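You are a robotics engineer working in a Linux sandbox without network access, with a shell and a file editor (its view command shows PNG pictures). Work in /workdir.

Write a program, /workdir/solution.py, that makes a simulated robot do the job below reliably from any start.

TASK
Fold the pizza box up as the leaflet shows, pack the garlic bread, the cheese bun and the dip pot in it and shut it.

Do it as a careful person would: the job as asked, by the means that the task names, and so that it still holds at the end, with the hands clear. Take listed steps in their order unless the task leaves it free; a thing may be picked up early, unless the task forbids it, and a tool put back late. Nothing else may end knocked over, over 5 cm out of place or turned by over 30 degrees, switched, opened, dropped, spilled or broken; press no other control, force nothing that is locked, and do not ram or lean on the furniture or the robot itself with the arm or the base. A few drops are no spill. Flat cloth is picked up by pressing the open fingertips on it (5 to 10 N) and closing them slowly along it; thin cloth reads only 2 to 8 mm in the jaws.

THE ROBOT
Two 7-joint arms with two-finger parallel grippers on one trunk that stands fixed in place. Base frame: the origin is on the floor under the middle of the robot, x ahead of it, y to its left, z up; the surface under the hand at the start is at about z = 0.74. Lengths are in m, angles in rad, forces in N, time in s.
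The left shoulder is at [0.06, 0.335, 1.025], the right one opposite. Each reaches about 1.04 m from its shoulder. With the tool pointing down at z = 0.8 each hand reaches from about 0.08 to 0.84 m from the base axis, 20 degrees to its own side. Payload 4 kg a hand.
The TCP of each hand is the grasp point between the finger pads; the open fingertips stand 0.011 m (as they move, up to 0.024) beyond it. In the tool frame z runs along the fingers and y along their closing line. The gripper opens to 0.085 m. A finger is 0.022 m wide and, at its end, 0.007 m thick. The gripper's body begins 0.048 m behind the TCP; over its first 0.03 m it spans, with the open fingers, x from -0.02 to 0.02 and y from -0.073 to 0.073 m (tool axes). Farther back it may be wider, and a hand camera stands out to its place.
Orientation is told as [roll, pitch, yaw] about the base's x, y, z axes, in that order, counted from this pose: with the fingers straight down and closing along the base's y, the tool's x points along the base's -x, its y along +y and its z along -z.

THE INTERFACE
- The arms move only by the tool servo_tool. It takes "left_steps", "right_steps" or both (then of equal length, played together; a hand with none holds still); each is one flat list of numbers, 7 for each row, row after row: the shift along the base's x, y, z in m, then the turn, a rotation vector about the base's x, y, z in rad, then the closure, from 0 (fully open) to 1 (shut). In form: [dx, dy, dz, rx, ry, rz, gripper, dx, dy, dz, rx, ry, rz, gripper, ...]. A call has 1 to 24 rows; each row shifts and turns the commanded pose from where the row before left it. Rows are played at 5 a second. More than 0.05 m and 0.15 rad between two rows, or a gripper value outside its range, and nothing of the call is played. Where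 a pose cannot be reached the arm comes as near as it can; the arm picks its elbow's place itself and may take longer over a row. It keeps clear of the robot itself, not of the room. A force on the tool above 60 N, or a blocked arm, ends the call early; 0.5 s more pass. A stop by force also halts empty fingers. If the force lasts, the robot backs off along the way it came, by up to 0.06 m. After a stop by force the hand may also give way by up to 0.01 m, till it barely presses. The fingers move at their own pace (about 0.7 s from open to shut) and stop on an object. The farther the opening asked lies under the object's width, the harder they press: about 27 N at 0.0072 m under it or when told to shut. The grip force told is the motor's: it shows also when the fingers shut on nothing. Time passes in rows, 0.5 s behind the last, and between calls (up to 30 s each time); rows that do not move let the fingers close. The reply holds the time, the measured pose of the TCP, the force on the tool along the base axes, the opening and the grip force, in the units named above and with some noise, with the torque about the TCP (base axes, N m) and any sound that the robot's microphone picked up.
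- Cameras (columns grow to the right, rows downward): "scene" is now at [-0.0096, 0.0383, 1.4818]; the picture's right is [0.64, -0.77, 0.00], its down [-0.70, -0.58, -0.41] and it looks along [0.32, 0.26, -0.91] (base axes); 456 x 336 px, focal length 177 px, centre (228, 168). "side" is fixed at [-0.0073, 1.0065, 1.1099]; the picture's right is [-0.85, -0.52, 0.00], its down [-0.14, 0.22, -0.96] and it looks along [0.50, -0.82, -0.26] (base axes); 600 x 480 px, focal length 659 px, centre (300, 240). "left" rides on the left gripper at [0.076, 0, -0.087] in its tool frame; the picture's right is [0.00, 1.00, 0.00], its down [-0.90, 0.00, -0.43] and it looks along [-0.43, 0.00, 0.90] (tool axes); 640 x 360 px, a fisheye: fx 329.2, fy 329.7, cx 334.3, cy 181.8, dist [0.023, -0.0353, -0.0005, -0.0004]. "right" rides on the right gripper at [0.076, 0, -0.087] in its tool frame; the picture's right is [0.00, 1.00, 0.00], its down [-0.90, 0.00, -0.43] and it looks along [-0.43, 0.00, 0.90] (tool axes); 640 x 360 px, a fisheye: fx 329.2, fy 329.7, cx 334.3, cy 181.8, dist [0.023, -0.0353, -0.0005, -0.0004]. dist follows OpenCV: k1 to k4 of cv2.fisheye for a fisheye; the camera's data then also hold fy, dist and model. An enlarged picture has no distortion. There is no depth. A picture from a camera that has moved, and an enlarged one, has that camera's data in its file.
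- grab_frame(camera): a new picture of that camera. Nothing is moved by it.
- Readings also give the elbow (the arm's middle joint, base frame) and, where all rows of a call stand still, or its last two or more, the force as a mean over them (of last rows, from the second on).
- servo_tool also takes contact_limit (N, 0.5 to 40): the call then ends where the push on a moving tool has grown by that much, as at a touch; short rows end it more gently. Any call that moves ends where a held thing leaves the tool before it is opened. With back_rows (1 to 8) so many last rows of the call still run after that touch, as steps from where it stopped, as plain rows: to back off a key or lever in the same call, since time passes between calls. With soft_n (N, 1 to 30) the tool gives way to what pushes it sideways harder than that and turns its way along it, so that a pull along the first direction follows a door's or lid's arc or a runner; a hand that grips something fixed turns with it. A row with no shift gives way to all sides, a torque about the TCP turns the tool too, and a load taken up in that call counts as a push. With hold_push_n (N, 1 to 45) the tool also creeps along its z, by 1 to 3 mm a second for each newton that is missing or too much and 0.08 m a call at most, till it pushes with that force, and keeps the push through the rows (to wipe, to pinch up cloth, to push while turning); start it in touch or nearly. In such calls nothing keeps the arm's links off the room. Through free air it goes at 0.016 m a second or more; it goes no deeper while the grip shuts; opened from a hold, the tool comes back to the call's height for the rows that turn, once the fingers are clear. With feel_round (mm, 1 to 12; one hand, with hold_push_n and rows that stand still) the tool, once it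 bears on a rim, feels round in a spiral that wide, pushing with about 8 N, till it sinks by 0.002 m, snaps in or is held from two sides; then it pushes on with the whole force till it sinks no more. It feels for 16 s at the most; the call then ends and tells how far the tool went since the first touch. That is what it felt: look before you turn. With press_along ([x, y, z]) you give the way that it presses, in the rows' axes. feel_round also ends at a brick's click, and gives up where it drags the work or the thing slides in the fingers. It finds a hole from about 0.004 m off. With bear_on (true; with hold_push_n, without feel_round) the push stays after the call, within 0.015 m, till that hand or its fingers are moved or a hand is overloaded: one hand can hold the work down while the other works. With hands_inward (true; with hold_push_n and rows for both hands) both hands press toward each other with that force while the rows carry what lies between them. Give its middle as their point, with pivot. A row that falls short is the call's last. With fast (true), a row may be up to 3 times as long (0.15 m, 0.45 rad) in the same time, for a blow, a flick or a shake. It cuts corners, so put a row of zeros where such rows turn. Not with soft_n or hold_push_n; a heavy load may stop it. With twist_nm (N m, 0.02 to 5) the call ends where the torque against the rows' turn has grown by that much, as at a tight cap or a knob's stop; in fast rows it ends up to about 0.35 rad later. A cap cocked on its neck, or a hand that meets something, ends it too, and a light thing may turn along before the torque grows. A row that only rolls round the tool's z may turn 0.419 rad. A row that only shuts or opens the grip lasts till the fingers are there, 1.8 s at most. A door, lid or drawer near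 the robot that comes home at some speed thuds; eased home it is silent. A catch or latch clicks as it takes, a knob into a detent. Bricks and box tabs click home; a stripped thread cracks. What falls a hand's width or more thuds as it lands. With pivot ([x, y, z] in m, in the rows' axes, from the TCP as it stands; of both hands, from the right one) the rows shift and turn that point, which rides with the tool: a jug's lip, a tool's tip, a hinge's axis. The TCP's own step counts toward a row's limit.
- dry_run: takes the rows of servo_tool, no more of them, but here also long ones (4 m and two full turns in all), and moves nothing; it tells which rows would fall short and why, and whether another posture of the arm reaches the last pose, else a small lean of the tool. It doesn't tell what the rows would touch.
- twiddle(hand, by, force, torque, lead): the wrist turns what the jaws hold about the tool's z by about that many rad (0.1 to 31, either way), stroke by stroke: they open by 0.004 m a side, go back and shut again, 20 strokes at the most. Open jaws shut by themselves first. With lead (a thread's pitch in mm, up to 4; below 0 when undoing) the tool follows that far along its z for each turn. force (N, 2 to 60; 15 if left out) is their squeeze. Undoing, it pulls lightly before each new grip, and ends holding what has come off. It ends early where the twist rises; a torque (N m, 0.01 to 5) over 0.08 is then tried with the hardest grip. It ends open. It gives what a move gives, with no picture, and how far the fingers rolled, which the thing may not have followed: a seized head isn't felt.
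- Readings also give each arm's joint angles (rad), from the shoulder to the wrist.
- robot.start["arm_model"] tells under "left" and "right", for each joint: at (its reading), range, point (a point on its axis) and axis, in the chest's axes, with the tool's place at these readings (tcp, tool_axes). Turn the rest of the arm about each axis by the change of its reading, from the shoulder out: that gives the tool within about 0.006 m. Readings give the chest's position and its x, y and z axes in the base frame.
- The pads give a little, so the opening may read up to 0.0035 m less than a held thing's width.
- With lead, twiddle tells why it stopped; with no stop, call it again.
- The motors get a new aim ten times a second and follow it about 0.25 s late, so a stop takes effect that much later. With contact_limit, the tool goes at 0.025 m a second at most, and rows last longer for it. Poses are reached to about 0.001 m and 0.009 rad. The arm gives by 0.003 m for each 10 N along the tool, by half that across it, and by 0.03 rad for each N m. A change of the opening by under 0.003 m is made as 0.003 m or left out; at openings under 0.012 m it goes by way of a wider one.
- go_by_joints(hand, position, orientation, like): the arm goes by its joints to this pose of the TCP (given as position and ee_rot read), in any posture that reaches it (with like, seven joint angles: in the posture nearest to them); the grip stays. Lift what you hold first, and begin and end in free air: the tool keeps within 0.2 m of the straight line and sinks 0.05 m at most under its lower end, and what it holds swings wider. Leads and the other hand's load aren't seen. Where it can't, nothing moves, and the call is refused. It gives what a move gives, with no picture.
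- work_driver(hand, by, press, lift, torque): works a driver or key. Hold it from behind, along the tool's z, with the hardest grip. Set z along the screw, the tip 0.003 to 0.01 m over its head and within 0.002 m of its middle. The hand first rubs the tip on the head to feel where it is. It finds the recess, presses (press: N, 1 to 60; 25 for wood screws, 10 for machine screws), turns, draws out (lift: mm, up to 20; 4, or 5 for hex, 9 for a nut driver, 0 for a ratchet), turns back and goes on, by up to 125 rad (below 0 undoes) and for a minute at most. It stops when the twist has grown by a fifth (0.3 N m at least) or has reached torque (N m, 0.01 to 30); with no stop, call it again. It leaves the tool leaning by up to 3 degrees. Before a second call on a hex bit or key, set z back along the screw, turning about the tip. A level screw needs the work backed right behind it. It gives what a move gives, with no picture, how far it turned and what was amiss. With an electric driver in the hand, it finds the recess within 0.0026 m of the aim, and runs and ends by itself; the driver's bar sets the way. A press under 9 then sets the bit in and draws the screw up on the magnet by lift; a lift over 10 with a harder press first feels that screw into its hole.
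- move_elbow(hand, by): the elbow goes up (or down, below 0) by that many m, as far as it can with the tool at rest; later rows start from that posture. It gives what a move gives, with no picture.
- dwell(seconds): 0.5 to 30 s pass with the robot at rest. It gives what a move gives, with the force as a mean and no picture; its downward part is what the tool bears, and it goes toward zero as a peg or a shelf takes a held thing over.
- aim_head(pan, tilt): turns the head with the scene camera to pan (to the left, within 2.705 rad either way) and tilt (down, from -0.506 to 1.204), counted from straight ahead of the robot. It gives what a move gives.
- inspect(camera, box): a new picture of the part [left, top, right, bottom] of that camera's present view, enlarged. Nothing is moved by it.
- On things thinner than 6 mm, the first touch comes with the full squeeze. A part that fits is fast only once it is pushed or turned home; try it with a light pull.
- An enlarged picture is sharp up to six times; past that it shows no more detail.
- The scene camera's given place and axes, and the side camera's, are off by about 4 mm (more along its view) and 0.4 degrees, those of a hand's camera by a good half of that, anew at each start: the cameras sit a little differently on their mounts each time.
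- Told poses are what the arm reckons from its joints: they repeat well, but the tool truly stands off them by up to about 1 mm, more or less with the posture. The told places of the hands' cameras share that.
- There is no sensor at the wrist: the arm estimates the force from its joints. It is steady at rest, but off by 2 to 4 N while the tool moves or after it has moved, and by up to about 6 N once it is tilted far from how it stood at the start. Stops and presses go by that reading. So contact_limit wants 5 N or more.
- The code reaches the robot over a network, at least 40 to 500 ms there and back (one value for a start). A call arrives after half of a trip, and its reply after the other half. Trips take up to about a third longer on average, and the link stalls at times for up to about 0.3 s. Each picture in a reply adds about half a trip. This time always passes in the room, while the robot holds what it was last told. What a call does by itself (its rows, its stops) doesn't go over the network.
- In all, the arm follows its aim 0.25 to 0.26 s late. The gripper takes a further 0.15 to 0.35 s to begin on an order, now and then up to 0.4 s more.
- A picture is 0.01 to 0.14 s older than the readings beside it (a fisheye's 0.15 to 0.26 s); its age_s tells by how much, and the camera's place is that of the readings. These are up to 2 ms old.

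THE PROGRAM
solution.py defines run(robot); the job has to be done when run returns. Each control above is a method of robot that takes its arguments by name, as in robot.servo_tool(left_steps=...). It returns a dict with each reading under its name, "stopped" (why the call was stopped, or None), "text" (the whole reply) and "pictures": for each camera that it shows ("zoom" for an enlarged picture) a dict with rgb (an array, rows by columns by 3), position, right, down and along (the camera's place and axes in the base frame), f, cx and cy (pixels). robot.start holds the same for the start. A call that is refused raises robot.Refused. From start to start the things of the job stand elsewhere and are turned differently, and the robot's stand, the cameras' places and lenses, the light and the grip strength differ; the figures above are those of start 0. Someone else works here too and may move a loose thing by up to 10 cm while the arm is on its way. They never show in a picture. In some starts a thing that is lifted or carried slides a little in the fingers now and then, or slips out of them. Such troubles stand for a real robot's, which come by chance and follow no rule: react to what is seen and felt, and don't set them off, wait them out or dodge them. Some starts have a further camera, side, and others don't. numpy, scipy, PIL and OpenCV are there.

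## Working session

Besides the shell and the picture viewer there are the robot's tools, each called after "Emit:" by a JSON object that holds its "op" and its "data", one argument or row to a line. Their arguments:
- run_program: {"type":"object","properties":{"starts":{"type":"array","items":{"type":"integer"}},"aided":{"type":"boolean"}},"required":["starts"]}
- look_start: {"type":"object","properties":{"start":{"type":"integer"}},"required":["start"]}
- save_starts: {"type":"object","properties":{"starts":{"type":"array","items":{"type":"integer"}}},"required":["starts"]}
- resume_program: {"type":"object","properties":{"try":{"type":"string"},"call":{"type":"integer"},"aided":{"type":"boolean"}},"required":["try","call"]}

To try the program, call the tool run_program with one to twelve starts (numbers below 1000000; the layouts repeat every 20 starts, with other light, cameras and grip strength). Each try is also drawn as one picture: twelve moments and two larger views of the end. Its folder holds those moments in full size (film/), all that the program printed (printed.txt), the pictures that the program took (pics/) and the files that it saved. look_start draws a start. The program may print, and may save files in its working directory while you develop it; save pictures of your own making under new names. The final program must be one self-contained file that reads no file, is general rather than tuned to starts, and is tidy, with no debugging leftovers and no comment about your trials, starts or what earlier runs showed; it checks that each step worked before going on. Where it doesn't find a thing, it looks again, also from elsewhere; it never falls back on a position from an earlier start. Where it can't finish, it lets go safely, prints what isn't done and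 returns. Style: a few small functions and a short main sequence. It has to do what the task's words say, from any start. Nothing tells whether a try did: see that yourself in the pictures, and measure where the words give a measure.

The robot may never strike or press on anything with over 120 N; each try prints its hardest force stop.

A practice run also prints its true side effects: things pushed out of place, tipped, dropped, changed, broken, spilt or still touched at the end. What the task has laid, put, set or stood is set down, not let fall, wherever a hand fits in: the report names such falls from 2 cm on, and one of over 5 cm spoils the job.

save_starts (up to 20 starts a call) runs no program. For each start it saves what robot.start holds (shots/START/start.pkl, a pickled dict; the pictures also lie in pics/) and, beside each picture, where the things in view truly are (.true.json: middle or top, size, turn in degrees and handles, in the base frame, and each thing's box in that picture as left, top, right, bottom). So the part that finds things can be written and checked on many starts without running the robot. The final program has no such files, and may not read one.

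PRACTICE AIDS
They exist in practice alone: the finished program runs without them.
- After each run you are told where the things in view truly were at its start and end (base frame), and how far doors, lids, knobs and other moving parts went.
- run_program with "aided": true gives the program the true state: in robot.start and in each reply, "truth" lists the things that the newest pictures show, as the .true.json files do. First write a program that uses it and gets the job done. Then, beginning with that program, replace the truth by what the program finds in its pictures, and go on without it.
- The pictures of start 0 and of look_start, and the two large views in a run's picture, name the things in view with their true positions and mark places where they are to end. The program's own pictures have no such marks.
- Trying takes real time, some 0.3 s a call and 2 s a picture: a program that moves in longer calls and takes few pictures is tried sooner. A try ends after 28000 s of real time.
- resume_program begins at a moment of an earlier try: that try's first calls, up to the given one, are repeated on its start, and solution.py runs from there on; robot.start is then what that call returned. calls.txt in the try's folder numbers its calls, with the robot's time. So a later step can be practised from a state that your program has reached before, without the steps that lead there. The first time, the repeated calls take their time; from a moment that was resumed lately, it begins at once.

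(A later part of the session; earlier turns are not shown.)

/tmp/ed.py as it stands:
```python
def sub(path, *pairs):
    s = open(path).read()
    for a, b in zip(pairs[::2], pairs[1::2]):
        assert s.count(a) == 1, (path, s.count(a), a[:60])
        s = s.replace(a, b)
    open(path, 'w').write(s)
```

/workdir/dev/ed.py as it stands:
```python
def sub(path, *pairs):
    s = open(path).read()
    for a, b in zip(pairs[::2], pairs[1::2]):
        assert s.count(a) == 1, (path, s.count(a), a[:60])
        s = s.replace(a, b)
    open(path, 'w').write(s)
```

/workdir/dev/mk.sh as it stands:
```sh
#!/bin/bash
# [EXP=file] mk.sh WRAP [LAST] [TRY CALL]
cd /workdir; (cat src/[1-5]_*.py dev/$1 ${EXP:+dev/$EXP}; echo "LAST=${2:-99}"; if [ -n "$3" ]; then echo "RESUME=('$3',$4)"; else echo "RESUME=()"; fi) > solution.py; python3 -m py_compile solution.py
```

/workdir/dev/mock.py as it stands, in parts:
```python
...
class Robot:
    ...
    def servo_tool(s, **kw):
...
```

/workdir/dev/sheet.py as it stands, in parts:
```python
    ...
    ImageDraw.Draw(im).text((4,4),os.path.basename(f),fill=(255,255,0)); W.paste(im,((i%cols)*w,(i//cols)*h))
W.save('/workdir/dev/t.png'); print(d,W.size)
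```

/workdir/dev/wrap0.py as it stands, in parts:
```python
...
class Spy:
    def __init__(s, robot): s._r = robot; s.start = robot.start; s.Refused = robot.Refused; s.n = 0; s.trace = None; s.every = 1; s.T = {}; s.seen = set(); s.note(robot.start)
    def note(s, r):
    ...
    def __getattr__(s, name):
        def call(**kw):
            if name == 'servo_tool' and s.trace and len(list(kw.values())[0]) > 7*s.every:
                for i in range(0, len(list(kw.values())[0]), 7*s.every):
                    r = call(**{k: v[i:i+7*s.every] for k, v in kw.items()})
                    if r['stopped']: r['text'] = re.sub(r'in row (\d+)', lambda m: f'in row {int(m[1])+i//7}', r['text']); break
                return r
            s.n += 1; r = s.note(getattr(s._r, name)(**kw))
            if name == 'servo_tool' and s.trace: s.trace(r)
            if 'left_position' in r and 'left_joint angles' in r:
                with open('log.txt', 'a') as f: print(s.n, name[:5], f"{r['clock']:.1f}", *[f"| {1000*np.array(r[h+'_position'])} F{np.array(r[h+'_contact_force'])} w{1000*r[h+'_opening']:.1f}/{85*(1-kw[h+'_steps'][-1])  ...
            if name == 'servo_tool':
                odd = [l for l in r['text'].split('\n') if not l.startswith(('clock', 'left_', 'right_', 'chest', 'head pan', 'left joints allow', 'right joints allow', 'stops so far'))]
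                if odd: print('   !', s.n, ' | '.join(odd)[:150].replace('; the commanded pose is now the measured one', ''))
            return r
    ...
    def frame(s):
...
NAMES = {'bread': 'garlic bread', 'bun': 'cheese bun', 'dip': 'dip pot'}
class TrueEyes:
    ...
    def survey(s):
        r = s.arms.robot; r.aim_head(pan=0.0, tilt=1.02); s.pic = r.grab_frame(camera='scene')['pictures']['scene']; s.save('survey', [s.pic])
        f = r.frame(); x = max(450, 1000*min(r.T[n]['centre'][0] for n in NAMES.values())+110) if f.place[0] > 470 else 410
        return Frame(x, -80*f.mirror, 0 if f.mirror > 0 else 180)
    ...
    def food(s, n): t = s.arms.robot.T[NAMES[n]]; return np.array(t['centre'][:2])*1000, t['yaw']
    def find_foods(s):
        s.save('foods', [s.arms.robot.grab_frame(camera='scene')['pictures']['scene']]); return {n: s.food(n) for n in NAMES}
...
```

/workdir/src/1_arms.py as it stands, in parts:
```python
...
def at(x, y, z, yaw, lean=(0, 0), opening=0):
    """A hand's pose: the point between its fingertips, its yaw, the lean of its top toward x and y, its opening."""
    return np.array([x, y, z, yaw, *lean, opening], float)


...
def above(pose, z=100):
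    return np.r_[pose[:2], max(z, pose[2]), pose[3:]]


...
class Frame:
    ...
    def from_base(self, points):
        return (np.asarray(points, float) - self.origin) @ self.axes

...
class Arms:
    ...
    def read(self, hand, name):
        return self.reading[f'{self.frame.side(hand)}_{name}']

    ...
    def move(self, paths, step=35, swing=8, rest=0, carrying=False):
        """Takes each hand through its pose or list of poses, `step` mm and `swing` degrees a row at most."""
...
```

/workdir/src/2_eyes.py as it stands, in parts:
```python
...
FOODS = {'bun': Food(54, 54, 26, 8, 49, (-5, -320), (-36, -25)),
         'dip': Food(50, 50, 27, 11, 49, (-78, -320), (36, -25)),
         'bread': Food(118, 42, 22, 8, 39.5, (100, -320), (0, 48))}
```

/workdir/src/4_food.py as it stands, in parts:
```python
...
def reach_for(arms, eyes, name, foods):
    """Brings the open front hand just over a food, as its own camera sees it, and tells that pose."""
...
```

Emit:
{"op": "run_program", "data": {
  "starts": [13,8,3,26],
  "aided": true
}}

```text
start 13: the program ran to its end; ended at 285 s after 201 calls; force stops 0; side effects: garlic bread broken; picture: runs/064_start13/film.png
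truly, at the start (base frame, m): pizza box middle [0.601, -0.115, 0.741], turned 164.0 degrees; garlic bread middle [0.468, 0.137, 0.751], turned -71.0 degrees; pizza box inside top [0.6, -0.117, 0.743], turned 164.0 degrees; cheese bun middle [0.426, 0.003, 0.753], turned 141.0 degrees; dip pot middle [0.4, -0.163, 0.753], turned -101.0 degrees; pizza box right front ear middle [0.529, 0.021, 0.741], turned to -0.0 degrees (shut 90.0, open 0.0); pizza box inner wall middle [0.645, 0.044, 0.741], turned to 0.0 degrees (shut 90.0, open 0.0); pizza box right back ear middle [0.469, -0.193, 0.741], turned to 0.0 degrees (shut 90.0, open 0.0); pizza box wall top middle [0.638, 0.018, 0.741], turned to -0.0 degrees (shut 90.0, open 0.0); pizza box front wall middle [0.63, -0.009, 0.741], turned to -0.0 degrees (shut 90.0, open 0.0); pizza box right lid wing middle [0.449, -0.301, 0.741], turned to 0.0 degrees (shut 90.0, open 0.0); pizza box right side middle [0.499, -0.087, 0.741], turned to 0.0 degrees (shut 90.0, open 0.0); pizza box back wall middle [0.571, -0.222, 0.741], turned to -0.0 degrees (shut 90.0, open 0.0); pizza box lid middle [0.542, -0.324, 0.741], turned to 0.0 degrees (shut 90.0, open 0.0); pizza box left front ear middle [0.732, -0.036, 0.741], turned to -0.0 degrees (shut 90.0, open 0.0); pizza box lid flap middle [0.515, -0.421, 0.741], turned to 0.0 degrees (shut 90.0, open 0.0)
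truly, at the end (base frame, m): pizza box middle [0.601, -0.115, 0.741], turned 164.0 degrees; garlic bread middle [0.472, 0.136, 0.751], turned -71.0 degrees; pizza box inside top [0.6, -0.117, 0.743], turned 164.0 degrees; cheese bun middle [0.431, -0.003, 0.753], turned 147.0 degrees; dip pot middle [0.406, -0.169, 0.753], turned -102.0 degrees; pizza box right front ear middle [0.529, 0.021, 0.741], turned to -0.0 degrees (shut 90.0, open 0.0); pizza box right side middle [0.499, -0.087, 0.741], turned to 0.0 degrees (shut 90.0, open 0.0); pizza box right back ear middle [0.469, -0.193, 0.741], turned to 0.0 degrees (shut 90.0, open 0.0); pizza box front wall middle [0.63, -0.009, 0.741], turned to -0.0 degrees (shut 90.0, open 0.0); pizza box wall top middle [0.638, 0.018, 0.741], turned to -0.0 degrees (shut 90.0, open 0.0); pizza box inner wall middle [0.645, 0.044, 0.741], turned to 0.0 degrees (shut 90.0, open 0.0); pizza box lid flap middle [0.515, -0.421, 0.741], turned to 0.0 degrees (shut 90.0, open 0.0); pizza box back wall middle [0.571, -0.222, 0.741], turned to -0.0 degrees (shut 90.0, open 0.0); pizza box right lid wing middle [0.449, -0.301, 0.741], turned to 0.0 degrees (shut 90.0, open 0.0); pizza box lid middle [0.542, -0.324, 0.741], turned to 0.0 degrees (shut 90.0, open 0.0); pizza box left front ear middle [0.732, -0.036, 0.741], turned to -0.0 degrees (shut 90.0, open 0.0)
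truly, parts that move: pizza box right front ear turns from 90 (shut) to 0 (open) degrees: -0 at the start, -0 to -0 on the way, -0 at the end; pizza box inner wall turns from 90 (shut) to 0 (open) degrees: 0 at the start, 0 to 0 on the way, 0 at the end; pizza box right back ear turns from 90 (shut) to 0 (open) degrees: 0 at the start, 0 to 0 on the way, 0 at the end; pizza box wall top turns from 90 (shut) to 0 (open) degrees: -0 at the start, -0 to -0 on the way, -0 at the end; pizza box front wall turns from 90 (shut) to 0 (open) degrees: -0 at the start, -0 to -0 on the way, -0 at the end; pizza box right lid wing turns from 90 (shut) to 0 (open) degrees: 0 at the start, 0 to 0 on the way, 0 at the end; pizza box right side turns from 90 (shut) to 0 (open) degrees: 0 at the start, 0 to 0 on the way, 0 at the end; pizza box back wall turns from 90 (shut) to 0 (open) degrees: -0 at the start, -0 to -0 on the way, -0 at the end
dip 47.6/8.4 47.6/10.1 47.6/8.7 47.6/8.8!14.7 47.6/9.4!14.7 47.6/8.7 47.6/9.9 48.0/9.5!12.8 47.6/9.8 48.0/9.3!11.3 47.2/9.7 47.6/10.0 
   ! 75 stopped in row 1 (left hand): the held thing left the tool
   ! 81 stopped in row 1 (left hand): the held thing left the tool
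   ! 122 stopped in row 1 (left hand): the held thing left the tool
bread 34.8/1.2!19.3 32.4/3.0!14.5 34.8/1.3 33.6/1.9 34.8/1.0 33.6/2.3 34.8/1.1 35.2/1.5 34.0/2.5!5.5 35.2/1.0!22.0 34.8/1.7 33.6/2.0 
bun 46.4/3.0 44.4/4.2!6.7 46.4/3.0 44.4/4.0!6.3 44.0/5.4 44.4/4.6 44.4/4.1!6.8 44.0/4.9 44.0/4.7 44.8/3.6 44.0/5.0 44.0/5.0

start 8: the program ran to its end; ended at 226 s after 203 calls; force stops 0; side effects: cheese bun broken; picture: runs/064_start8/film.png
truly, at the start (base frame, m): pizza box middle [0.463, 0.09, 0.741], turned -174.0 degrees; garlic bread middle [0.236, 0.094, 0.751], turned -81.0 degrees; pizza box inside top [0.463, 0.089, 0.743], turned -174.0 degrees; cheese bun middle [0.253, -0.045, 0.753], turned 25.0 degrees; dip pot middle [0.229, -0.185, 0.753], turned 29.0 degrees; pizza box left front ear middle [0.555, 0.214, 0.741], turned to -0.0 degrees (shut 90.0, open 0.0); pizza box front wall middle [0.451, 0.2, 0.741], turned to -0.0 degrees (shut 90.0, open 0.0); pizza box wall top middle [0.448, 0.228, 0.741], turned to -0.0 degrees (shut 90.0, open 0.0); pizza box inner wall middle [0.445, 0.254, 0.741], turned to 0.0 degrees (shut 90.0, open 0.0); pizza box left side middle [0.568, 0.102, 0.741], turned to 0.0 degrees (shut 90.0, open 0.0); pizza box lid flap middle [0.498, -0.225, 0.741], turned to 0.0 degrees (shut 90.0, open 0.0); pizza box right front ear middle [0.346, 0.19, 0.741], turned to -0.0 degrees (shut 90.0, open 0.0); pizza box lid middle [0.487, -0.125, 0.741], turned to 0.0 degrees (shut 90.0, open 0.0); pizza box right side middle [0.358, 0.079, 0.741], turned to 0.0 degrees (shut 90.0, open 0.0); pizza box left lid wing middle [0.582, -0.117, 0.741], turned to 0.0 degrees (shut 90.0, open 0.0); pizza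 box right lid wing middle [0.392, -0.138, 0.741], turned to 0.0 degrees (shut 90.0, open 0.0)
truly, at the end (base frame, m): pizza box middle [0.463, 0.09, 0.741], turned -174.0 degrees; garlic bread middle [0.234, 0.092, 0.751], turned -81.0 degrees; pizza box inside top [0.463, 0.089, 0.743], turned -174.0 degrees; cheese bun middle [0.253, -0.05, 0.753], turned 32.0 degrees; dip pot middle [0.23, -0.192, 0.753], turned 32.0 degrees; pizza box right back ear middle [0.37, -0.031, 0.741], turned to 0.0 degrees (shut 90.0, open 0.0); pizza box right lid wing middle [0.392, -0.138, 0.741], turned to 0.0 degrees (shut 90.0, open 0.0); pizza box right side middle [0.358, 0.079, 0.741], turned to 0.0 degrees (shut 90.0, open 0.0); pizza box back wall middle [0.475, -0.02, 0.741], turned to -0.0 degrees (shut 90.0, open 0.0); pizza box lid middle [0.487, -0.125, 0.741], turned to 0.0 degrees (shut 90.0, open 0.0); pizza box right front ear middle [0.346, 0.19, 0.741], turned to -0.0 degrees (shut 90.0, open 0.0); pizza box lid flap middle [0.498, -0.225, 0.741], turned to 0.0 degrees (shut 90.0, open 0.0); pizza box front wall middle [0.451, 0.2, 0.741], turned to -0.0 degrees (shut 90.0, open 0.0); pizza box left back ear middle [0.58, -0.008, 0.741], turned to 0.0 degrees (shut 90.0, open 0.0); pizza box left lid wing middle [0.582, -0.117, 0.741], turned to 0.0 degrees (shut 90.0, open 0.0); pizza box wall top middle [0.448, 0.228, 0.741], turned to -0.0 degrees (shut 90.0, open 0.0)
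truly, parts that move: pizza box left front ear turns from 90 (shut) to 0 (open) degrees: -0 at the start, -0 to -0 on the way, -0 at the end; pizza box front wall turns from 90 (shut) to 0 (open) degrees: -0 at the start, -0 to -0 on the way, -0 at the end; pizza box wall top turns from 90 (shut) to 0 (open) degrees: -0 at the start, -0 to -0 on the way, -0 at the end; pizza box inner wall turns from 90 (shut) to 0 (open) degrees: 0 at the start, 0 to 0 on the way, 0 at the end; pizza box left side turns from 90 (shut) to 0 (open) degrees: 0 at the start, 0 to 0 on the way, 0 at the end; pizza box lid flap turns from 90 (shut) to 0 (open) degrees: 0 at the start, 0 to 0 on the way, 0 at the end; pizza box right front ear turns from 90 (shut) to 0 (open) degrees: -0 at the start, -0 to -0 on the way, -0 at the end; pizza box lid turns from 90 (shut) to 0 (open) degrees: 0 at the start, 0 to 0 on the way, 0 at the end
dip 48.4/9.2 48.4/8.4 48.4/7.9 48.0/8.2 48.0/8.2 48.0/8.0 48.0/8.3 48.0/8.9 48.0/8.2 48.4/6.0 48.0/7.6 48.0/7.9 
bread 35.6/4.2 36.0/4.7 36.0/4.1 35.6/3.9 35.6/3.8 35.6/4.1 35.6/4.5 36.0/4.1 35.6/4.3 36.0/4.9 36.0/4.5 36.0/3.8 
   ! 156 stopped in row 1 (left hand): the held thing left the tool
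   ! 171 stopped in row 1 (left hand): the held thing left the tool
   ! 172 stopped in row 1 (left hand): the held thing left the tool
   ! 193 stopped in row 1 (left hand): the held thing left the tool
   ! 199 stopped in row 1 (left hand): the held thing left the tool
bun 46.7/3.2 46.4/3.6 46.4/3.6 46.4/2.4!25.2 45.6/1.6 46.0/1.5 46.0/0.8 45.6/1.0 45.6/0.8 46.0/1.3 46.0/1.2 45.6/1.2!13.1

start 3: the program ran to its end; ended at 226 s after 208 calls; force stops 0; side effects: garlic bread broken; cheese bun broken; picture: runs/064_start3/film.png
truly, at the start (base frame, m): pizza box middle [0.484, -0.042, 0.741], turned -161.0 degrees; garlic bread middle [0.404, 0.215, 0.751], turned -82.0 degrees; pizza box inside top [0.485, -0.044, 0.743], turned -161.0 degrees; cheese bun middle [0.286, -0.094, 0.753], turned 84.0 degrees; dip pot middle [0.315, -0.179, 0.753], turned 63.0 degrees; pizza box right lid wing middle [0.466, -0.281, 0.741], turned to 0.0 degrees (shut 90.0, open 0.0); pizza box lid middle [0.555, -0.247, 0.741], turned to 0.0 degrees (shut 90.0, open 0.0); pizza box right back ear middle [0.421, -0.181, 0.741], turned to 0.0 degrees (shut 90.0, open 0.0); pizza box back wall middle [0.521, -0.147, 0.741], turned to -0.0 degrees (shut 90.0, open 0.0); pizza box lid flap middle [0.588, -0.342, 0.741], turned to 0.0 degrees (shut 90.0, open 0.0); pizza box inner wall middle [0.431, 0.114, 0.741], turned to 0.0 degrees (shut 90.0, open 0.0); pizza box wall top middle [0.439, 0.088, 0.741], turned to -0.0 degrees (shut 90.0, open 0.0); pizza box front wall middle [0.448, 0.062, 0.741], turned to -0.0 degrees (shut 90.0, open 0.0); pizza box left lid wing middle [0.646, -0.219, 0.741], turned to 0.0 degrees (shut 90.0, open 0.0); pizza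 box left front ear middle [0.548, 0.098, 0.741], turned to -0.0 degrees (shut 90.0, open 0.0); pizza box right front ear middle [0.348, 0.03, 0.741], turned to -0.0 degrees (shut 90.0, open 0.0)
truly, at the end (base frame, m): pizza box middle [0.484, -0.042, 0.741], turned -161.0 degrees; garlic bread middle [0.399, 0.212, 0.751], turned -82.0 degrees; pizza box inside top [0.485, -0.044, 0.743], turned -161.0 degrees; cheese bun middle [0.29, -0.108, 0.753], turned 79.0 degrees; dip pot middle [0.314, -0.186, 0.753], turned 68.0 degrees; pizza box right side middle [0.385, -0.077, 0.741], turned to 0.0 degrees (shut 90.0, open 0.0); pizza box right front ear middle [0.348, 0.03, 0.741], turned to -0.0 degrees (shut 90.0, open 0.0); pizza box right back ear middle [0.421, -0.181, 0.741], turned to 0.0 degrees (shut 90.0, open 0.0); pizza box front wall middle [0.448, 0.062, 0.741], turned to -0.0 degrees (shut 90.0, open 0.0); pizza box back wall middle [0.521, -0.147, 0.741], turned to -0.0 degrees (shut 90.0, open 0.0); pizza box wall top middle [0.439, 0.088, 0.741], turned to -0.0 degrees (shut 90.0, open 0.0); pizza box right lid wing middle [0.466, -0.281, 0.741], turned to 0.0 degrees (shut 90.0, open 0.0); pizza box inner wall middle [0.431, 0.114, 0.741], turned to 0.0 degrees (shut 90.0, open 0.0); pizza box lid flap middle [0.588, -0.342, 0.741], turned to 0.0 degrees (shut 90.0, open 0.0); pizza box lid middle [0.555, -0.247, 0.741], turned to 0.0 degrees (shut 90.0, open 0.0); pizza box left side middle [0.584, -0.008, 0.741], turned to 0.0 degrees (shut 90.0, open 0.0)
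truly, parts that move: pizza box right lid wing turns from 90 (shut) to 0 (open) degrees: 0 at the start, 0 to 0 on the way, 0 at the end; pizza box lid turns from 90 (shut) to 0 (open) degrees: 0 at the start, 0 to 0 on the way, 0 at the end; pizza box right back ear turns from 90 (shut) to 0 (open) degrees: 0 at the start, 0 to 0 on the way, 0 at the end; pizza box back wall turns from 90 (shut) to 0 (open) degrees: -0 at the start, -0 to -0 on the way, -0 at the end; pizza box lid flap turns from 90 (shut) to 0 (open) degrees: 0 at the start, 0 to 0 on the way, 0 at the end; pizza box inner wall turns from 90 (shut) to 0 (open) degrees: 0 at the start, 0 to 0 on the way, 0 at the end; pizza box wall top turns from 90 (shut) to 0 (open) degrees: -0 at the start, -0 to -0 on the way, -0 at the end; pizza box front wall turns from 90 (shut) to 0 (open) degrees: -0 at the start, -0 to -0 on the way, -0 at the end
dip 48.3/10.8 48.3/10.2!15.9 48.3/11.3 48.3/10.6 48.3/10.5 48.3/11.3 48.0/11.2 48.0/8.2 48.0/10.8 47.7/10.5 47.7/10.6 47.7/10.9 
   ! 75 stopped in row 1 (left hand): the held thing left the tool
   ! 126 stopped in row 1 (left hand): the held thing left the tool
   ! 132 stopped in row 1 (left hand): the held thing left the tool
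bread 35.2/1.3!11.3 34.6/0.7 34.9/1.0 35.2/0.7 35.2/0.4 34.6/0.7 34.9/1.4 33.3/1.4 34.6/0.9 34.9/0.8 35.8/0.1!11.3 35.2/0.6!10.3 
   ! 158 stopped in row 1 (left hand): the held thing left the tool
   ! 164 stopped in row 1 (left hand): the held thing left the tool
   ! 170 stopped in row 1 (left hand): the held thing left the tool
   ! 186 stopped in row 1 (left hand): the held thing left the tool
   ! 192 stopped in row 1 (left hand): the held thing left the tool
   ! 198 stopped in row 1 (left hand): the held thing left the tool
   ! 204 stopped in row 1 (left hand): the held thing left the tool
bun 46.4/3.2 45.4/3.4 46.4/3.6 46.1/1.4!13.6 46.1/1.5!14.7 46.1/1.2!15.4 44.8/1.5 44.8/2.3 46.1/1.4!19.6 45.4/1.2!20.3 45.4/1.2!11.4 45.4/1.2!15.7

start 26: the program ran to its end; ended at 243 s after 200 calls; force stops 0; side effects: garlic bread broken; picture: runs/064_start26/film.png
truly, at the start (base frame, m): pizza box middle [0.497, 0.044, 0.741], turned -172.0 degrees; garlic bread middle [0.406, 0.319, 0.751], turned 70.0 degrees; pizza box inside top [0.497, 0.043, 0.743], turned -172.0 degrees; cheese bun middle [0.319, 0.005, 0.753], turned 13.0 degrees; dip pot middle [0.346, -0.17, 0.753], turned -59.0 degrees; pizza box inner wall middle [0.474, 0.208, 0.741], turned to 0.0 degrees (shut 90.0, open 0.0); pizza box wall top middle [0.478, 0.181, 0.741], turned to -0.0 degrees (shut 90.0, open 0.0); pizza box left front ear middle [0.586, 0.171, 0.741], turned to -0.0 degrees (shut 90.0, open 0.0); pizza box right back ear middle [0.408, -0.079, 0.741], turned to 0.0 degrees (shut 90.0, open 0.0); pizza box front wall middle [0.481, 0.154, 0.741], turned to -0.0 degrees (shut 90.0, open 0.0); pizza box back wall middle [0.513, -0.065, 0.741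], turned to -0.0 degrees (shut 90.0, open 0.0); pizza box right lid wing middle [0.433, -0.186, 0.741], turned to 0.0 degrees (shut 90.0, open 0.0); pizza box lid middle [0.527, -0.17, 0.741], turned to 0.0 degrees (shut 90.0, open 0.0); pizza box right side middle [0.392, 0.03, 0.741], turned to 0.0 degrees (shut 90.0, open 0.0); pizza box right front ear middle [0.377, 0.141, 0.741], turned to -0.0 degrees (shut 90.0, open 0.0); pizza box left back ear middle [0.617, -0.05, 0.741], turned to 0.0 degrees (shut 90.0, open 0.0)
truly, at the end (base frame, m): pizza box middle [0.497, 0.044, 0.741], turned -172.0 degrees; garlic bread middle [0.407, 0.318, 0.751], turned 68.0 degrees; pizza box inside top [0.497, 0.043, 0.743], turned -172.0 degrees; cheese bun middle [0.321, -0.003, 0.753], turned 11.0 degrees; dip pot middle [0.349, -0.18, 0.753], turned -58.0 degrees; pizza box right side middle [0.392, 0.03, 0.741], turned to 0.0 degrees (shut 90.0, open 0.0); pizza box right back ear middle [0.408, -0.079, 0.741], turned to 0.0 degrees (shut 90.0, open 0.0); pizza box right front ear middle [0.377, 0.141, 0.741], turned to -0.0 degrees (shut 90.0, open 0.0); pizza box back wall middle [0.513, -0.065, 0.741], turned to -0.0 degrees (shut 90.0, open 0.0); pizza box right lid wing middle [0.433, -0.186, 0.741], turned to 0.0 degrees (shut 90.0, open 0.0); pizza box front wall middle [0.481, 0.154, 0.741], turned to -0.0 degrees (shut 90.0, open 0.0); pizza box wall top middle [0.478, 0.181, 0.741], turned to -0.0 degrees (shut 90.0, open 0.0); pizza box inner wall middle [0.474, 0.208, 0.741], turned to 0.0 degrees (shut 90.0, open 0.0); pizza box lid middle [0.527, -0.17, 0.741], turned to 0.0 degrees (shut 90.0, open 0.0); pizza box left side middle [0.602, 0.059,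 0.741], turned to 0.0 degrees (shut 90.0, open 0.0); pizza box left back ear middle [0.617, -0.05, 0.741], turned to 0.0 degrees (shut 90.0, open 0.0)
truly, parts that move: pizza box inner wall turns from 90 (shut) to 0 (open) degrees: 0 at the start, 0 to 0 on the way, 0 at the end; pizza box wall top turns from 90 (shut) to 0 (open) degrees: -0 at the start, -0 to -0 on the way, -0 at the end; pizza box left front ear turns from 90 (shut) to 0 (open) degrees: -0 at the start, -0 to -0 on the way, -0 at the end; pizza box right back ear turns from 90 (shut) to 0 (open) degrees: 0 at the start, 0 to 0 on the way, 0 at the end; pizza box front wall turns from 90 (shut) to 0 (open) degrees: -0 at the start, -0 to -0 on the way, -0 at the end; pizza box back wall turns from 90 (shut) to 0 (open) degrees: -0 at the start, -0 to -0 on the way, -0 at the end; pizza box right lid wing turns from 90 (shut) to 0 (open) degrees: 0 at the start, 0 to 0 on the way, 0 at the end; pizza box lid turns from 90 (shut) to 0 (open) degrees: 0 at the start, 0 to 0 on the way, 0 at the end
dip 48.5/7.0 48.1/5.9 48.1/6.2 47.7/6.5 48.1/6.3 47.7/6.1 48.1/6.8 48.5/7.0 48.1/6.4 48.5/6.8 48.1/6.6 48.1/6.6 
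   ! 100 stopped in row 1 (left hand): the held thing left the tool
   ! 126 stopped in row 1 (left hand): the held thing left the tool
bread 35.9/3.9 36.5/4.8 35.9/4.7 36.5/3.7 36.5/3.4 34.8/1.5 35.2/1.1 34.8/2.0 34.8/1.1 35.2/1.7 34.8/1.1 35.2/1.7 
bun 46.4/3.6!5.5 46.7/3.6 46.7/3.3 46.7/3.8 46.7/3.7 46.7/4.0 46.7/2.9 46.7/3.2 46.7/3.1 46.7/3.0 46.7/3.1 47.1/3.8
```

```bash
cd /workdir && cat > dev/x1.py <<'E'
def experiment(arms, eyes):
    r = arms.robot._r
    def go(ws, dz=0.0):
        rows = sum(([0, 0, dz, 0, 0, 0, 1-w/85] for w in ws), [])
        a = r.servo_tool(left_steps=rows, right_steps=rows); return [1000*a[s+'_opening'] for s in ('left', 'right')], a['clock']
    for tag, w0, ws, dz in (('step', 64, [40], 1e-3), ('small', 47, [40], 1e-3), ('pure', 64, [40], 0), ('ramp4', 64, np.linspace(64, 40, 5)[1:], 1e-4), ('ramp16', 64, np.linspace(64, 40, 17)[1:], 1e-4)):
        out = []; T = []
        for k in range(16):
            _, t0 = go([w0]*4, -dz*len(ws)/4); a, t = go(ws, dz); b, _ = go([40]); c, _ = go([40]); T.append(t-t0)
            for i in (0, 1):
                v = np.array([a[i], b[i], c[i]]); out.append('.' if np.abs(v-40.3).max() < 0.5 else '(' + ' '.join(f'{x:.1f}' for x in v) + ')')
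        print(tag, f'{min(T):.1f}-{max(T):.1f}', ''.join(out))
E
EXP=x1.py dev/mk.sh wrap0.py 99
```

```text
(no output)
```

Emit:
{"op": "run_program", "data": {
  "starts": [3],
  "aided": true
}}

```text
start 3: the program ran to its end; ended at 458 s after 320 calls; force stops 0; side effects: none; picture: runs/065_start3/film.png
truly, at the start (base frame, m): pizza box middle [0.484, -0.042, 0.741], turned -161.0 degrees; garlic bread middle [0.404, 0.215, 0.751], turned -82.0 degrees; pizza box inside top [0.485, -0.044, 0.743], turned -161.0 degrees; cheese bun middle [0.286, -0.094, 0.753], turned 84.0 degrees; dip pot middle [0.315, -0.179, 0.753], turned 63.0 degrees; pizza box right lid wing middle [0.466, -0.281, 0.741], turned to 0.0 degrees (shut 90.0, open 0.0); pizza box lid middle [0.555, -0.247, 0.741], turned to 0.0 degrees (shut 90.0, open 0.0); pizza box right back ear middle [0.421, -0.181, 0.741], turned to 0.0 degrees (shut 90.0, open 0.0); pizza box back wall middle [0.521, -0.147, 0.741], turned to -0.0 degrees (shut 90.0, open 0.0); pizza box lid flap middle [0.588, -0.342, 0.741], turned to 0.0 degrees (shut 90.0, open 0.0); pizza box inner wall middle [0.431, 0.114, 0.741], turned to 0.0 degrees (shut 90.0, open 0.0); pizza box wall top middle [0.439, 0.088, 0.741], turned to -0.0 degrees (shut 90.0, open 0.0); pizza box front wall middle [0.448, 0.062, 0.741], turned to -0.0 degrees (shut 90.0, open 0.0); pizza box left lid wing middle [0.646, -0.219, 0.741], turned to 0.0 degrees (shut 90.0, open 0.0); pizza box left front ear middle [0.548, 0.098, 0.741], turned to -0.0 degrees (shut 90.0, open 0.0); pizza box right front ear middle [0.348, 0.03, 0.741], turned to -0.0 degrees (shut 90.0, open 0.0)
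truly, at the end (base frame, m): pizza box middle [0.484, -0.042, 0.741], turned -161.0 degrees; garlic bread middle [0.404, 0.215, 0.751], turned -82.0 degrees; pizza box inside top [0.485, -0.044, 0.743], turned -161.0 degrees; cheese bun middle [0.286, -0.094, 0.753], turned 84.0 degrees; dip pot middle [0.315, -0.179, 0.753], turned 63.0 degrees; pizza box right lid wing middle [0.466, -0.281, 0.741], turned to 0.0 degrees (shut 90.0, open 0.0); pizza box lid middle [0.555, -0.247, 0.741], turned to 0.0 degrees (shut 90.0, open 0.0); pizza box right back ear middle [0.421, -0.181, 0.741], turned to 0.0 degrees (shut 90.0, open 0.0); pizza box back wall middle [0.521, -0.147, 0.741], turned to -0.0 degrees (shut 90.0, open 0.0); pizza box lid flap middle [0.588, -0.342, 0.741], turned to 0.0 degrees (shut 90.0, open 0.0); pizza box inner wall middle [0.431, 0.114, 0.741], turned to 0.0 degrees (shut 90.0, open 0.0); pizza box wall top middle [0.439, 0.088, 0.741], turned to -0.0 degrees (shut 90.0, open 0.0); pizza box front wall middle [0.448, 0.062, 0.741], turned to -0.0 degrees (shut 90.0, open 0.0); pizza box left lid wing middle [0.646, -0.219, 0.741], turned to 0.0 degrees (shut 90.0, open 0.0); pizza box left front ear middle [0.548, 0.098, 0.741], turned to -0.0 degrees (shut 90.0, open 0.0); pizza box right front ear middle [0.348, 0.03, 0.741], turned to -0.0 degrees (shut 90.0, open 0.0)
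truly, parts that move: pizza box right lid wing turns from 90 (shut) to 0 (open) degrees: 0 at the start, 0 to 0 on the way, 0 at the end; pizza box lid turns from 90 (shut) to 0 (open) degrees: 0 at the start, 0 to 0 on the way, 0 at the end; pizza box right back ear turns from 90 (shut) to 0 (open) degrees: 0 at the start, 0 to 0 on the way, 0 at the end; pizza box back wall turns from 90 (shut) to 0 (open) degrees: -0 at the start, -0 to -0 on the way, -0 at the end; pizza box lid flap turns from 90 (shut) to 0 (open) degrees: 0 at the start, 0 to 0 on the way, 0 at the end; pizza box inner wall turns from 90 (shut) to 0 (open) degrees: 0 at the start, 0 to 0 on the way, 0 at the end; pizza box wall top turns from 90 (shut) to 0 (open) degrees: -0 at the start, -0 to -0 on the way, -0 at the end; pizza box front wall turns from 90 (shut) to 0 (open) degrees: -0 at the start, -0 to -0 on the way, -0 at the end
step 1.2-1.4 ................................
small 1.0-1.3 ................................
pure 1.2-1.4 ................................
ramp4 2.2-2.4 ..........(39.7 39.7 39.7).(39.7 39.7 39.7)....(39.7 39.7 39.7).(39.7 39.7 39.7)...(39.7 39.7 39.7).(39.7 39.7 39.7).(39.7 39.7 39.7)....
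ramp16 4.0-5.7 ...(41.3 41.3 41.3)(39.7 39.7 39.7).(41.6 41.6 41.6)...(41.3 41.3 41.3)(41.3 41.3 41.3)..........(41.6 41.6 41.6)(41.6 41.6 41.6)(41.3 41.3 41.3)(41.6 41.6 41.6)(41.3 41.3 41.3).(41.9 41.9 41.9)(41.6 41.6 41.6).(41.6 41.6 41.6)
```

```bash
cd /workdir
cat > dev/x1.py <<'E'
def experiment(arms, eyes):
    r = arms.robot; rng = np.random.default_rng(1); r.quiet = True
    arms.move({'lid': at(0, 420, 240, 90, opening=85), 'front': at(0, -420, 240, -90, opening=85)})
    arms.frame = eyes.survey()
    for name, opening in (('bread', 40), ('bun', 50.3)):
        foods = eyes.find_foods()
        grip = reach_for(arms, eyes, name, foods)
        arms.move({'front': grip}); grip[2] = FOODS[name].grip_height; out = []
        for k in range(16):
            grip[:2] = arms.frame.from_base([*eyes.food(name)[0], 0])[:2]
            g = grip + at(*rng.uniform(-2, 2, 2), 0, rng.uniform(-3, 3))
            arms.move({'front': g}, step=10, rest=2); txt = []
            for g[6] in (opening, opening-3.3):
                f = []; w = []
                for _ in range(4): arms.move({'front': g}); f.append(arms.read('front', 'grasp_force')); w.append(1000*arms.read('front', 'opening')-g[6])
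                txt.append(f"{w[-1]:.1f}/{np.median(f):.1f}" + ('!'+','.join(f'{a:.0f}/{b:.0f}' for a, b in zip(w, f)) if np.ptp(w) > 0.8 or np.ptp(f) > 3 else ''))
            out.append('>'.join(txt))
            g[6] = grip[6]; arms.move({'front': g}, rest=2)
        print(name, *out, arms.heard); arms.move({'front': above(grip, 45)})
E
python3 - <<'E'
import sys; sys.path.insert(0,'/workdir/dev')
from ed import sub
sub('/workdir/dev/wrap0.py',"if odd: print","if odd and not s.quiet: print","s.n = 0; s.trace","s.n = 0; s.quiet = False; s.trace")
E
EXP=x1.py dev/mk.sh wrap0.py 99
```

```text
(no output)
```

Emit:
{"op": "run_program", "data": {
  "starts": [3,13],
  "aided": true
}}

```text
start 3: the program ran to its end; ended at 343 s after 345 calls; force stops 0; side effects: garlic bread broken; picture: runs/066_start3/film.png
truly, at the start (base frame, m): pizza box middle [0.484, -0.042, 0.741], turned -161.0 degrees; garlic bread middle [0.404, 0.215, 0.751], turned -82.0 degrees; pizza box inside top [0.485, -0.044, 0.743], turned -161.0 degrees; cheese bun middle [0.286, -0.094, 0.753], turned 84.0 degrees; dip pot middle [0.315, -0.179, 0.753], turned 63.0 degrees; pizza box right lid wing middle [0.466, -0.281, 0.741], turned to 0.0 degrees (shut 90.0, open 0.0); pizza box lid middle [0.555, -0.247, 0.741], turned to 0.0 degrees (shut 90.0, open 0.0); pizza box right back ear middle [0.421, -0.181, 0.741], turned to 0.0 degrees (shut 90.0, open 0.0); pizza box back wall middle [0.521, -0.147, 0.741], turned to -0.0 degrees (shut 90.0, open 0.0); pizza box lid flap middle [0.588, -0.342, 0.741], turned to 0.0 degrees (shut 90.0, open 0.0); pizza box inner wall middle [0.431, 0.114, 0.741], turned to 0.0 degrees (shut 90.0, open 0.0); pizza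 box wall top middle [0.439, 0.088, 0.741], turned to -0.0 degrees (shut 90.0, open 0.0); pizza box front wall middle [0.448, 0.062, 0.741], turned to -0.0 degrees (shut 90.0, open 0.0); pizza box left lid wing middle [0.646, -0.219, 0.741], turned to 0.0 degrees (shut 90.0, open 0.0); pizza box left front ear middle [0.548, 0.098, 0.741], turned to -0.0 degrees (shut 90.0, open 0.0); pizza box right front ear middle [0.348, 0.03, 0.741], turned to -0.0 degrees (shut 90.0, open 0.0)
truly, at the end (base frame, m): pizza box middle [0.484, -0.042, 0.741], turned -161.0 degrees; garlic bread middle [0.4, 0.213, 0.751], turned -83.0 degrees; pizza box inside top [0.485, -0.044, 0.743], turned -161.0 degrees; cheese bun middle [0.281, -0.099, 0.753], turned 94.0 degrees; dip pot middle [0.315, -0.179, 0.753], turned 63.0 degrees; pizza box right side middle [0.385, -0.077, 0.741], turned to 0.0 degrees (shut 90.0, open 0.0); pizza box right front ear middle [0.348, 0.03, 0.741], turned to -0.0 degrees (shut 90.0, open 0.0); pizza box right back ear middle [0.421, -0.181, 0.741], turned to 0.0 degrees (shut 90.0, open 0.0); pizza box front wall middle [0.448, 0.062, 0.741], turned to -0.0 degrees (shut 90.0, open 0.0); pizza box back wall middle [0.521, -0.147, 0.741], turned to -0.0 degrees (shut 90.0, open 0.0); pizza box wall top middle [0.439, 0.088, 0.741], turned to -0.0 degrees (shut 90.0, open 0.0); pizza box right lid wing middle [0.466, -0.281, 0.741], turned to 0.0 degrees (shut 90.0, open 0.0); pizza box inner wall middle [0.431, 0.114, 0.741], turned to 0.0 degrees (shut 90.0, open 0.0); pizza box lid flap middle [0.588, -0.342, 0.741], turned to 0.0 degrees (shut 90.0, open 0.0); pizza box lid middle [0.555, -0.247, 0.741], turned to 0.0 degrees (shut 90.0, open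 0.0); pizza box left side middle [0.584, -0.008, 0.741], turned to 0.0 degrees (shut 90.0, open 0.0)
truly, parts that move: pizza box right lid wing turns from 90 (shut) to 0 (open) degrees: 0 at the start, 0 to 0 on the way, 0 at the end; pizza box lid turns from 90 (shut) to 0 (open) degrees: 0 at the start, 0 to 0 on the way, 0 at the end; pizza box right back ear turns from 90 (shut) to 0 (open) degrees: 0 at the start, 0 to 0 on the way, 0 at the end; pizza box back wall turns from 90 (shut) to 0 (open) degrees: -0 at the start, -0 to -0 on the way, -0 at the end; pizza box lid flap turns from 90 (shut) to 0 (open) degrees: 0 at the start, 0 to 0 on the way, 0 at the end; pizza box inner wall turns from 90 (shut) to 0 (open) degrees: 0 at the start, 0 to 0 on the way, 0 at the end; pizza box wall top turns from 90 (shut) to 0 (open) degrees: -0 at the start, -0 to -0 on the way, -0 at the end; pizza box front wall turns from 90 (shut) to 0 (open) degrees: -0 at the start, -0 to -0 on the way, -0 at the end
bread -0.3/1.4>0.4/1.1 0.0/0.0>-1.2/1.1 0.0/0.0>-1.5/1.4 0.0/0.1>0.4/0.4 0.3/0.1>-1.5/1.1 0.0/0.0>-1.5/1.7 0.0/0.0>0.4/1.0!-7/10,0/1,0/0,0/1 0.0/0.1>-1.5/1.2 0.0/0.0>-1.2/1.2 0.3/0.1>0.1/0.9 0.3/0.0>0.1/0.3 -0.3/0.1>0.1/0.5 0.0/0.0>0.4/0.6 0.0/0.0>0.4/0.5 0.0/0.1>0.4/0.5 0.3/0.1>-0.2/0.7 
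bun 0.6/0.9>0.7/1.1 0.6/0.5>-1.6/1.9 0.3/0.5>-0.9/2.0 0.6/0.6>0.7/0.8 0.6/0.5>-1.9/2.2 0.3/0.6>-0.9/2.1 0.6/0.8>0.7/1.2 0.6/0.6>-1.6/1.9 0.3/0.5>0.7/0.8 0.3/0.1>1.0/1.1!-1/11,1/1,1/1,1/1 0.6/0.1>0.4/0.7!2/0,0/1,0/1,0/0 0.3/0.3>0.7/1.1 0.6/0.1>0.7/0.8 0.3/0.1>0.7/0.8!-7/11,1/1,1/0,1/1 0.6/0.1>-0.3/1.3 0.3/0.2>-0.6/1.2

start 13: the program ran to its end; ended at 445 s after 337 calls; force stops 0; side effects: garlic bread broken; cheese bun broken; picture: runs/066_start13/film.png
truly, at the start (base frame, m): pizza box middle [0.601, -0.115, 0.741], turned 164.0 degrees; garlic bread middle [0.468, 0.137, 0.751], turned -71.0 degrees; pizza box inside top [0.6, -0.117, 0.743], turned 164.0 degrees; cheese bun middle [0.426, 0.003, 0.753], turned 141.0 degrees; dip pot middle [0.4, -0.163, 0.753], turned -101.0 degrees; pizza box right front ear middle [0.529, 0.021, 0.741], turned to -0.0 degrees (shut 90.0, open 0.0); pizza box inner wall middle [0.645, 0.044, 0.741], turned to 0.0 degrees (shut 90.0, open 0.0); pizza box right back ear middle [0.469, -0.193, 0.741], turned to 0.0 degrees (shut 90.0, open 0.0); pizza box wall top middle [0.638, 0.018, 0.741], turned to -0.0 degrees (shut 90.0, open 0.0); pizza box front wall middle [0.63, -0.009, 0.741], turned to -0.0 degrees (shut 90.0, open 0.0); pizza box right lid wing middle [0.449, -0.301, 0.741], turned to 0.0 degrees (shut 90.0, open 0.0); pizza box right side middle [0.499, -0.087, 0.741], turned to 0.0 degrees (shut 90.0, open 0.0); pizza box back wall middle [0.571, -0.222, 0.741], turned to -0.0 degrees (shut 90.0, open 0.0); pizza box lid middle [0.542, -0.324, 0.741], turned to 0.0 degrees (shut 90.0, open 0.0); pizza box left front ear middle [0.732, -0.036, 0.741], turned to -0.0 degrees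 (shut 90.0, open 0.0); pizza box lid flap middle [0.515, -0.421, 0.741], turned to 0.0 degrees (shut 90.0, open 0.0)
truly, at the end (base frame, m): pizza box middle [0.601, -0.115, 0.741], turned 164.0 degrees; garlic bread middle [0.472, 0.134, 0.751], turned -73.0 degrees; pizza box inside top [0.6, -0.117, 0.743], turned 164.0 degrees; cheese bun middle [0.434, 0.002, 0.753], turned 147.0 degrees; dip pot middle [0.4, -0.163, 0.753], turned -101.0 degrees; pizza box right front ear middle [0.529, 0.021, 0.741], turned to -0.0 degrees (shut 90.0, open 0.0); pizza box right side middle [0.499, -0.087, 0.741], turned to 0.0 degrees (shut 90.0, open 0.0); pizza box front wall middle [0.63, -0.009, 0.741], turned to -0.0 degrees (shut 90.0, open 0.0); pizza box right back ear middle [0.469, -0.193, 0.741], turned to 0.0 degrees (shut 90.0, open 0.0); pizza box wall top middle [0.638, 0.018, 0.741], turned to -0.0 degrees (shut 90.0, open 0.0); pizza box inner wall middle [0.645, 0.044, 0.741], turned to 0.0 degrees (shut 90.0, open 0.0); pizza box lid flap middle [0.515, -0.421, 0.741], turned to 0.0 degrees (shut 90.0, open 0.0); pizza box back wall middle [0.571, -0.222, 0.741], turned to -0.0 degrees (shut 90.0, open 0.0); pizza box right lid wing middle [0.449, -0.301, 0.741], turned to 0.0 degrees (shut 90.0, open 0.0); pizza box lid middle [0.542, -0.324, 0.741], turned to 0.0 degrees (shut 90.0, open 0.0); pizza box left front ear middle [0.732, -0.036, 0.741], turned to -0.0 degrees (shut 90.0, open 0.0)
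truly, parts that move: pizza box right front ear turns from 90 (shut) to 0 (open) degrees: -0 at the start, -0 to -0 on the way, -0 at the end; pizza box inner wall turns from 90 (shut) to 0 (open) degrees: 0 at the start, 0 to 0 on the way, 0 at the end; pizza box right back ear turns from 90 (shut) to 0 (open) degrees: 0 at the start, 0 to 0 on the way, 0 at the end; pizza box wall top turns from 90 (shut) to 0 (open) degrees: -0 at the start, -0 to -0 on the way, -0 at the end; pizza box front wall turns from 90 (shut) to 0 (open) degrees: -0 at the start, -0 to -0 on the way, -0 at the end; pizza box right lid wing turns from 90 (shut) to 0 (open) degrees: 0 at the start, 0 to 0 on the way, 0 at the end; pizza box right side turns from 90 (shut) to 0 (open) degrees: 0 at the start, 0 to 0 on the way, 0 at the end; pizza box back wall turns from 90 (shut) to 0 (open) degrees: -0 at the start, -0 to -0 on the way, -0 at the end
bread 0.4/1.1>0.5/1.1 0.0/0.1>0.1/1.6 0.4/0.2>0.1/1.0 -0.4/0.1>0.5/0.8 0.0/0.1>-0.7/1.7 0.4/0.0>0.5/1.0 0.0/0.1>-0.7/2.3 -0.4/0.1>0.1/1.7 0.4/0.0>0.1/0.9 -0.4/0.1>-0.7/2.0 -0.4/0.1>0.5/0.8 0.0/0.1>-0.7/1.6 -0.4/0.1>0.5/1.1 0.0/0.1>-0.7/1.9 0.4/0.1>0.1/0.7 0.0/0.1>-1.1/1.8 
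bun -0.3/1.4>-0.2/2.6 -0.7/1.4>0.6/0.9 0.1/0.1>-0.2/1.4 0.1/0.1>0.6/0.8!-6/11,1/1,1/1,1/0 0.5/0.1>0.6/1.7!-7/9,1/2,1/2,1/1 0.1/0.1>-0.6/1.1 0.1/0.1>-0.6/1.2 0.1/0.1>-0.6/1.1 0.1/0.1>-1.0/1.1 -0.3/0.1>0.2/0.8 0.1/0.1>-0.6/1.1 -0.3/0.1>0.6/1.2 0.1/0.1>-0.6/1.0 0.1/0.1>-0.6/1.4 0.1/0.0>-0.6/1.1 0.1/0.1>-1.0/1.0
```

```bash
cd /workdir
cat > dev/x1.py <<'E'
def experiment(arms, eyes):
    r = arms.robot; rng = np.random.default_rng(1); r.quiet = True
    arms.move({'lid': at(0, 420, 240, 90, opening=85), 'front': at(0, -420, 240, -90, opening=85)})
    arms.frame = eyes.survey()
    for name, opening in (('bread', 40.3), ('bun', 50.6)):
        foods = eyes.find_foods()
        grip = reach_for(arms, eyes, name, foods)
        arms.move({'front': grip}); grip[2] = FOODS[name].grip_height; out = []
        for k in range(20):
            grip[:2] = arms.frame.from_base([*eyes.food(name)[0], 0])[:2]
            g = grip + at(*rng.uniform(-2, 2, 2), 0, rng.uniform(-3, 3))
            arms.move({'front': g}, step=10, rest=2); g[6] = opening; f = []; w = []
            for _ in range(4): arms.move({'front': g}); f.append(arms.read('front', 'grasp_force')); w.append(1000*arms.read('front', 'opening')-g[6])
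            z0 = r.T[NAMES[name]]['centre'][2]
            arms.move({'front': [g+at(0, 0, 10, 0), g+at(30, 0, 10, 0), g+at(0, 0, 10, 0)]}, step=15); z = 1000*(r.T[NAMES[name]]['centre'][2]-z0)
            out.append(f"{w[-1]:.1f}/{np.median(f):.1f}" + ('!'+','.join(f'{a:.0f}/{b:.0f}' for a, b in zip(w, f)) if np.ptp(w) > 0.8 or np.ptp(f) > 3 else '') + (f'@{z:.0f}' if z < 8.5 else ''))
            arms.move({'front': g}); g[6] = grip[6]; arms.move({'front': g}, rest=2)
        print(name, *out, arms.heard); arms.move({'front': above(grip, 45)})
E
EXP=x1.py dev/mk.sh wrap0.py 99
```

```text
(no output)
```

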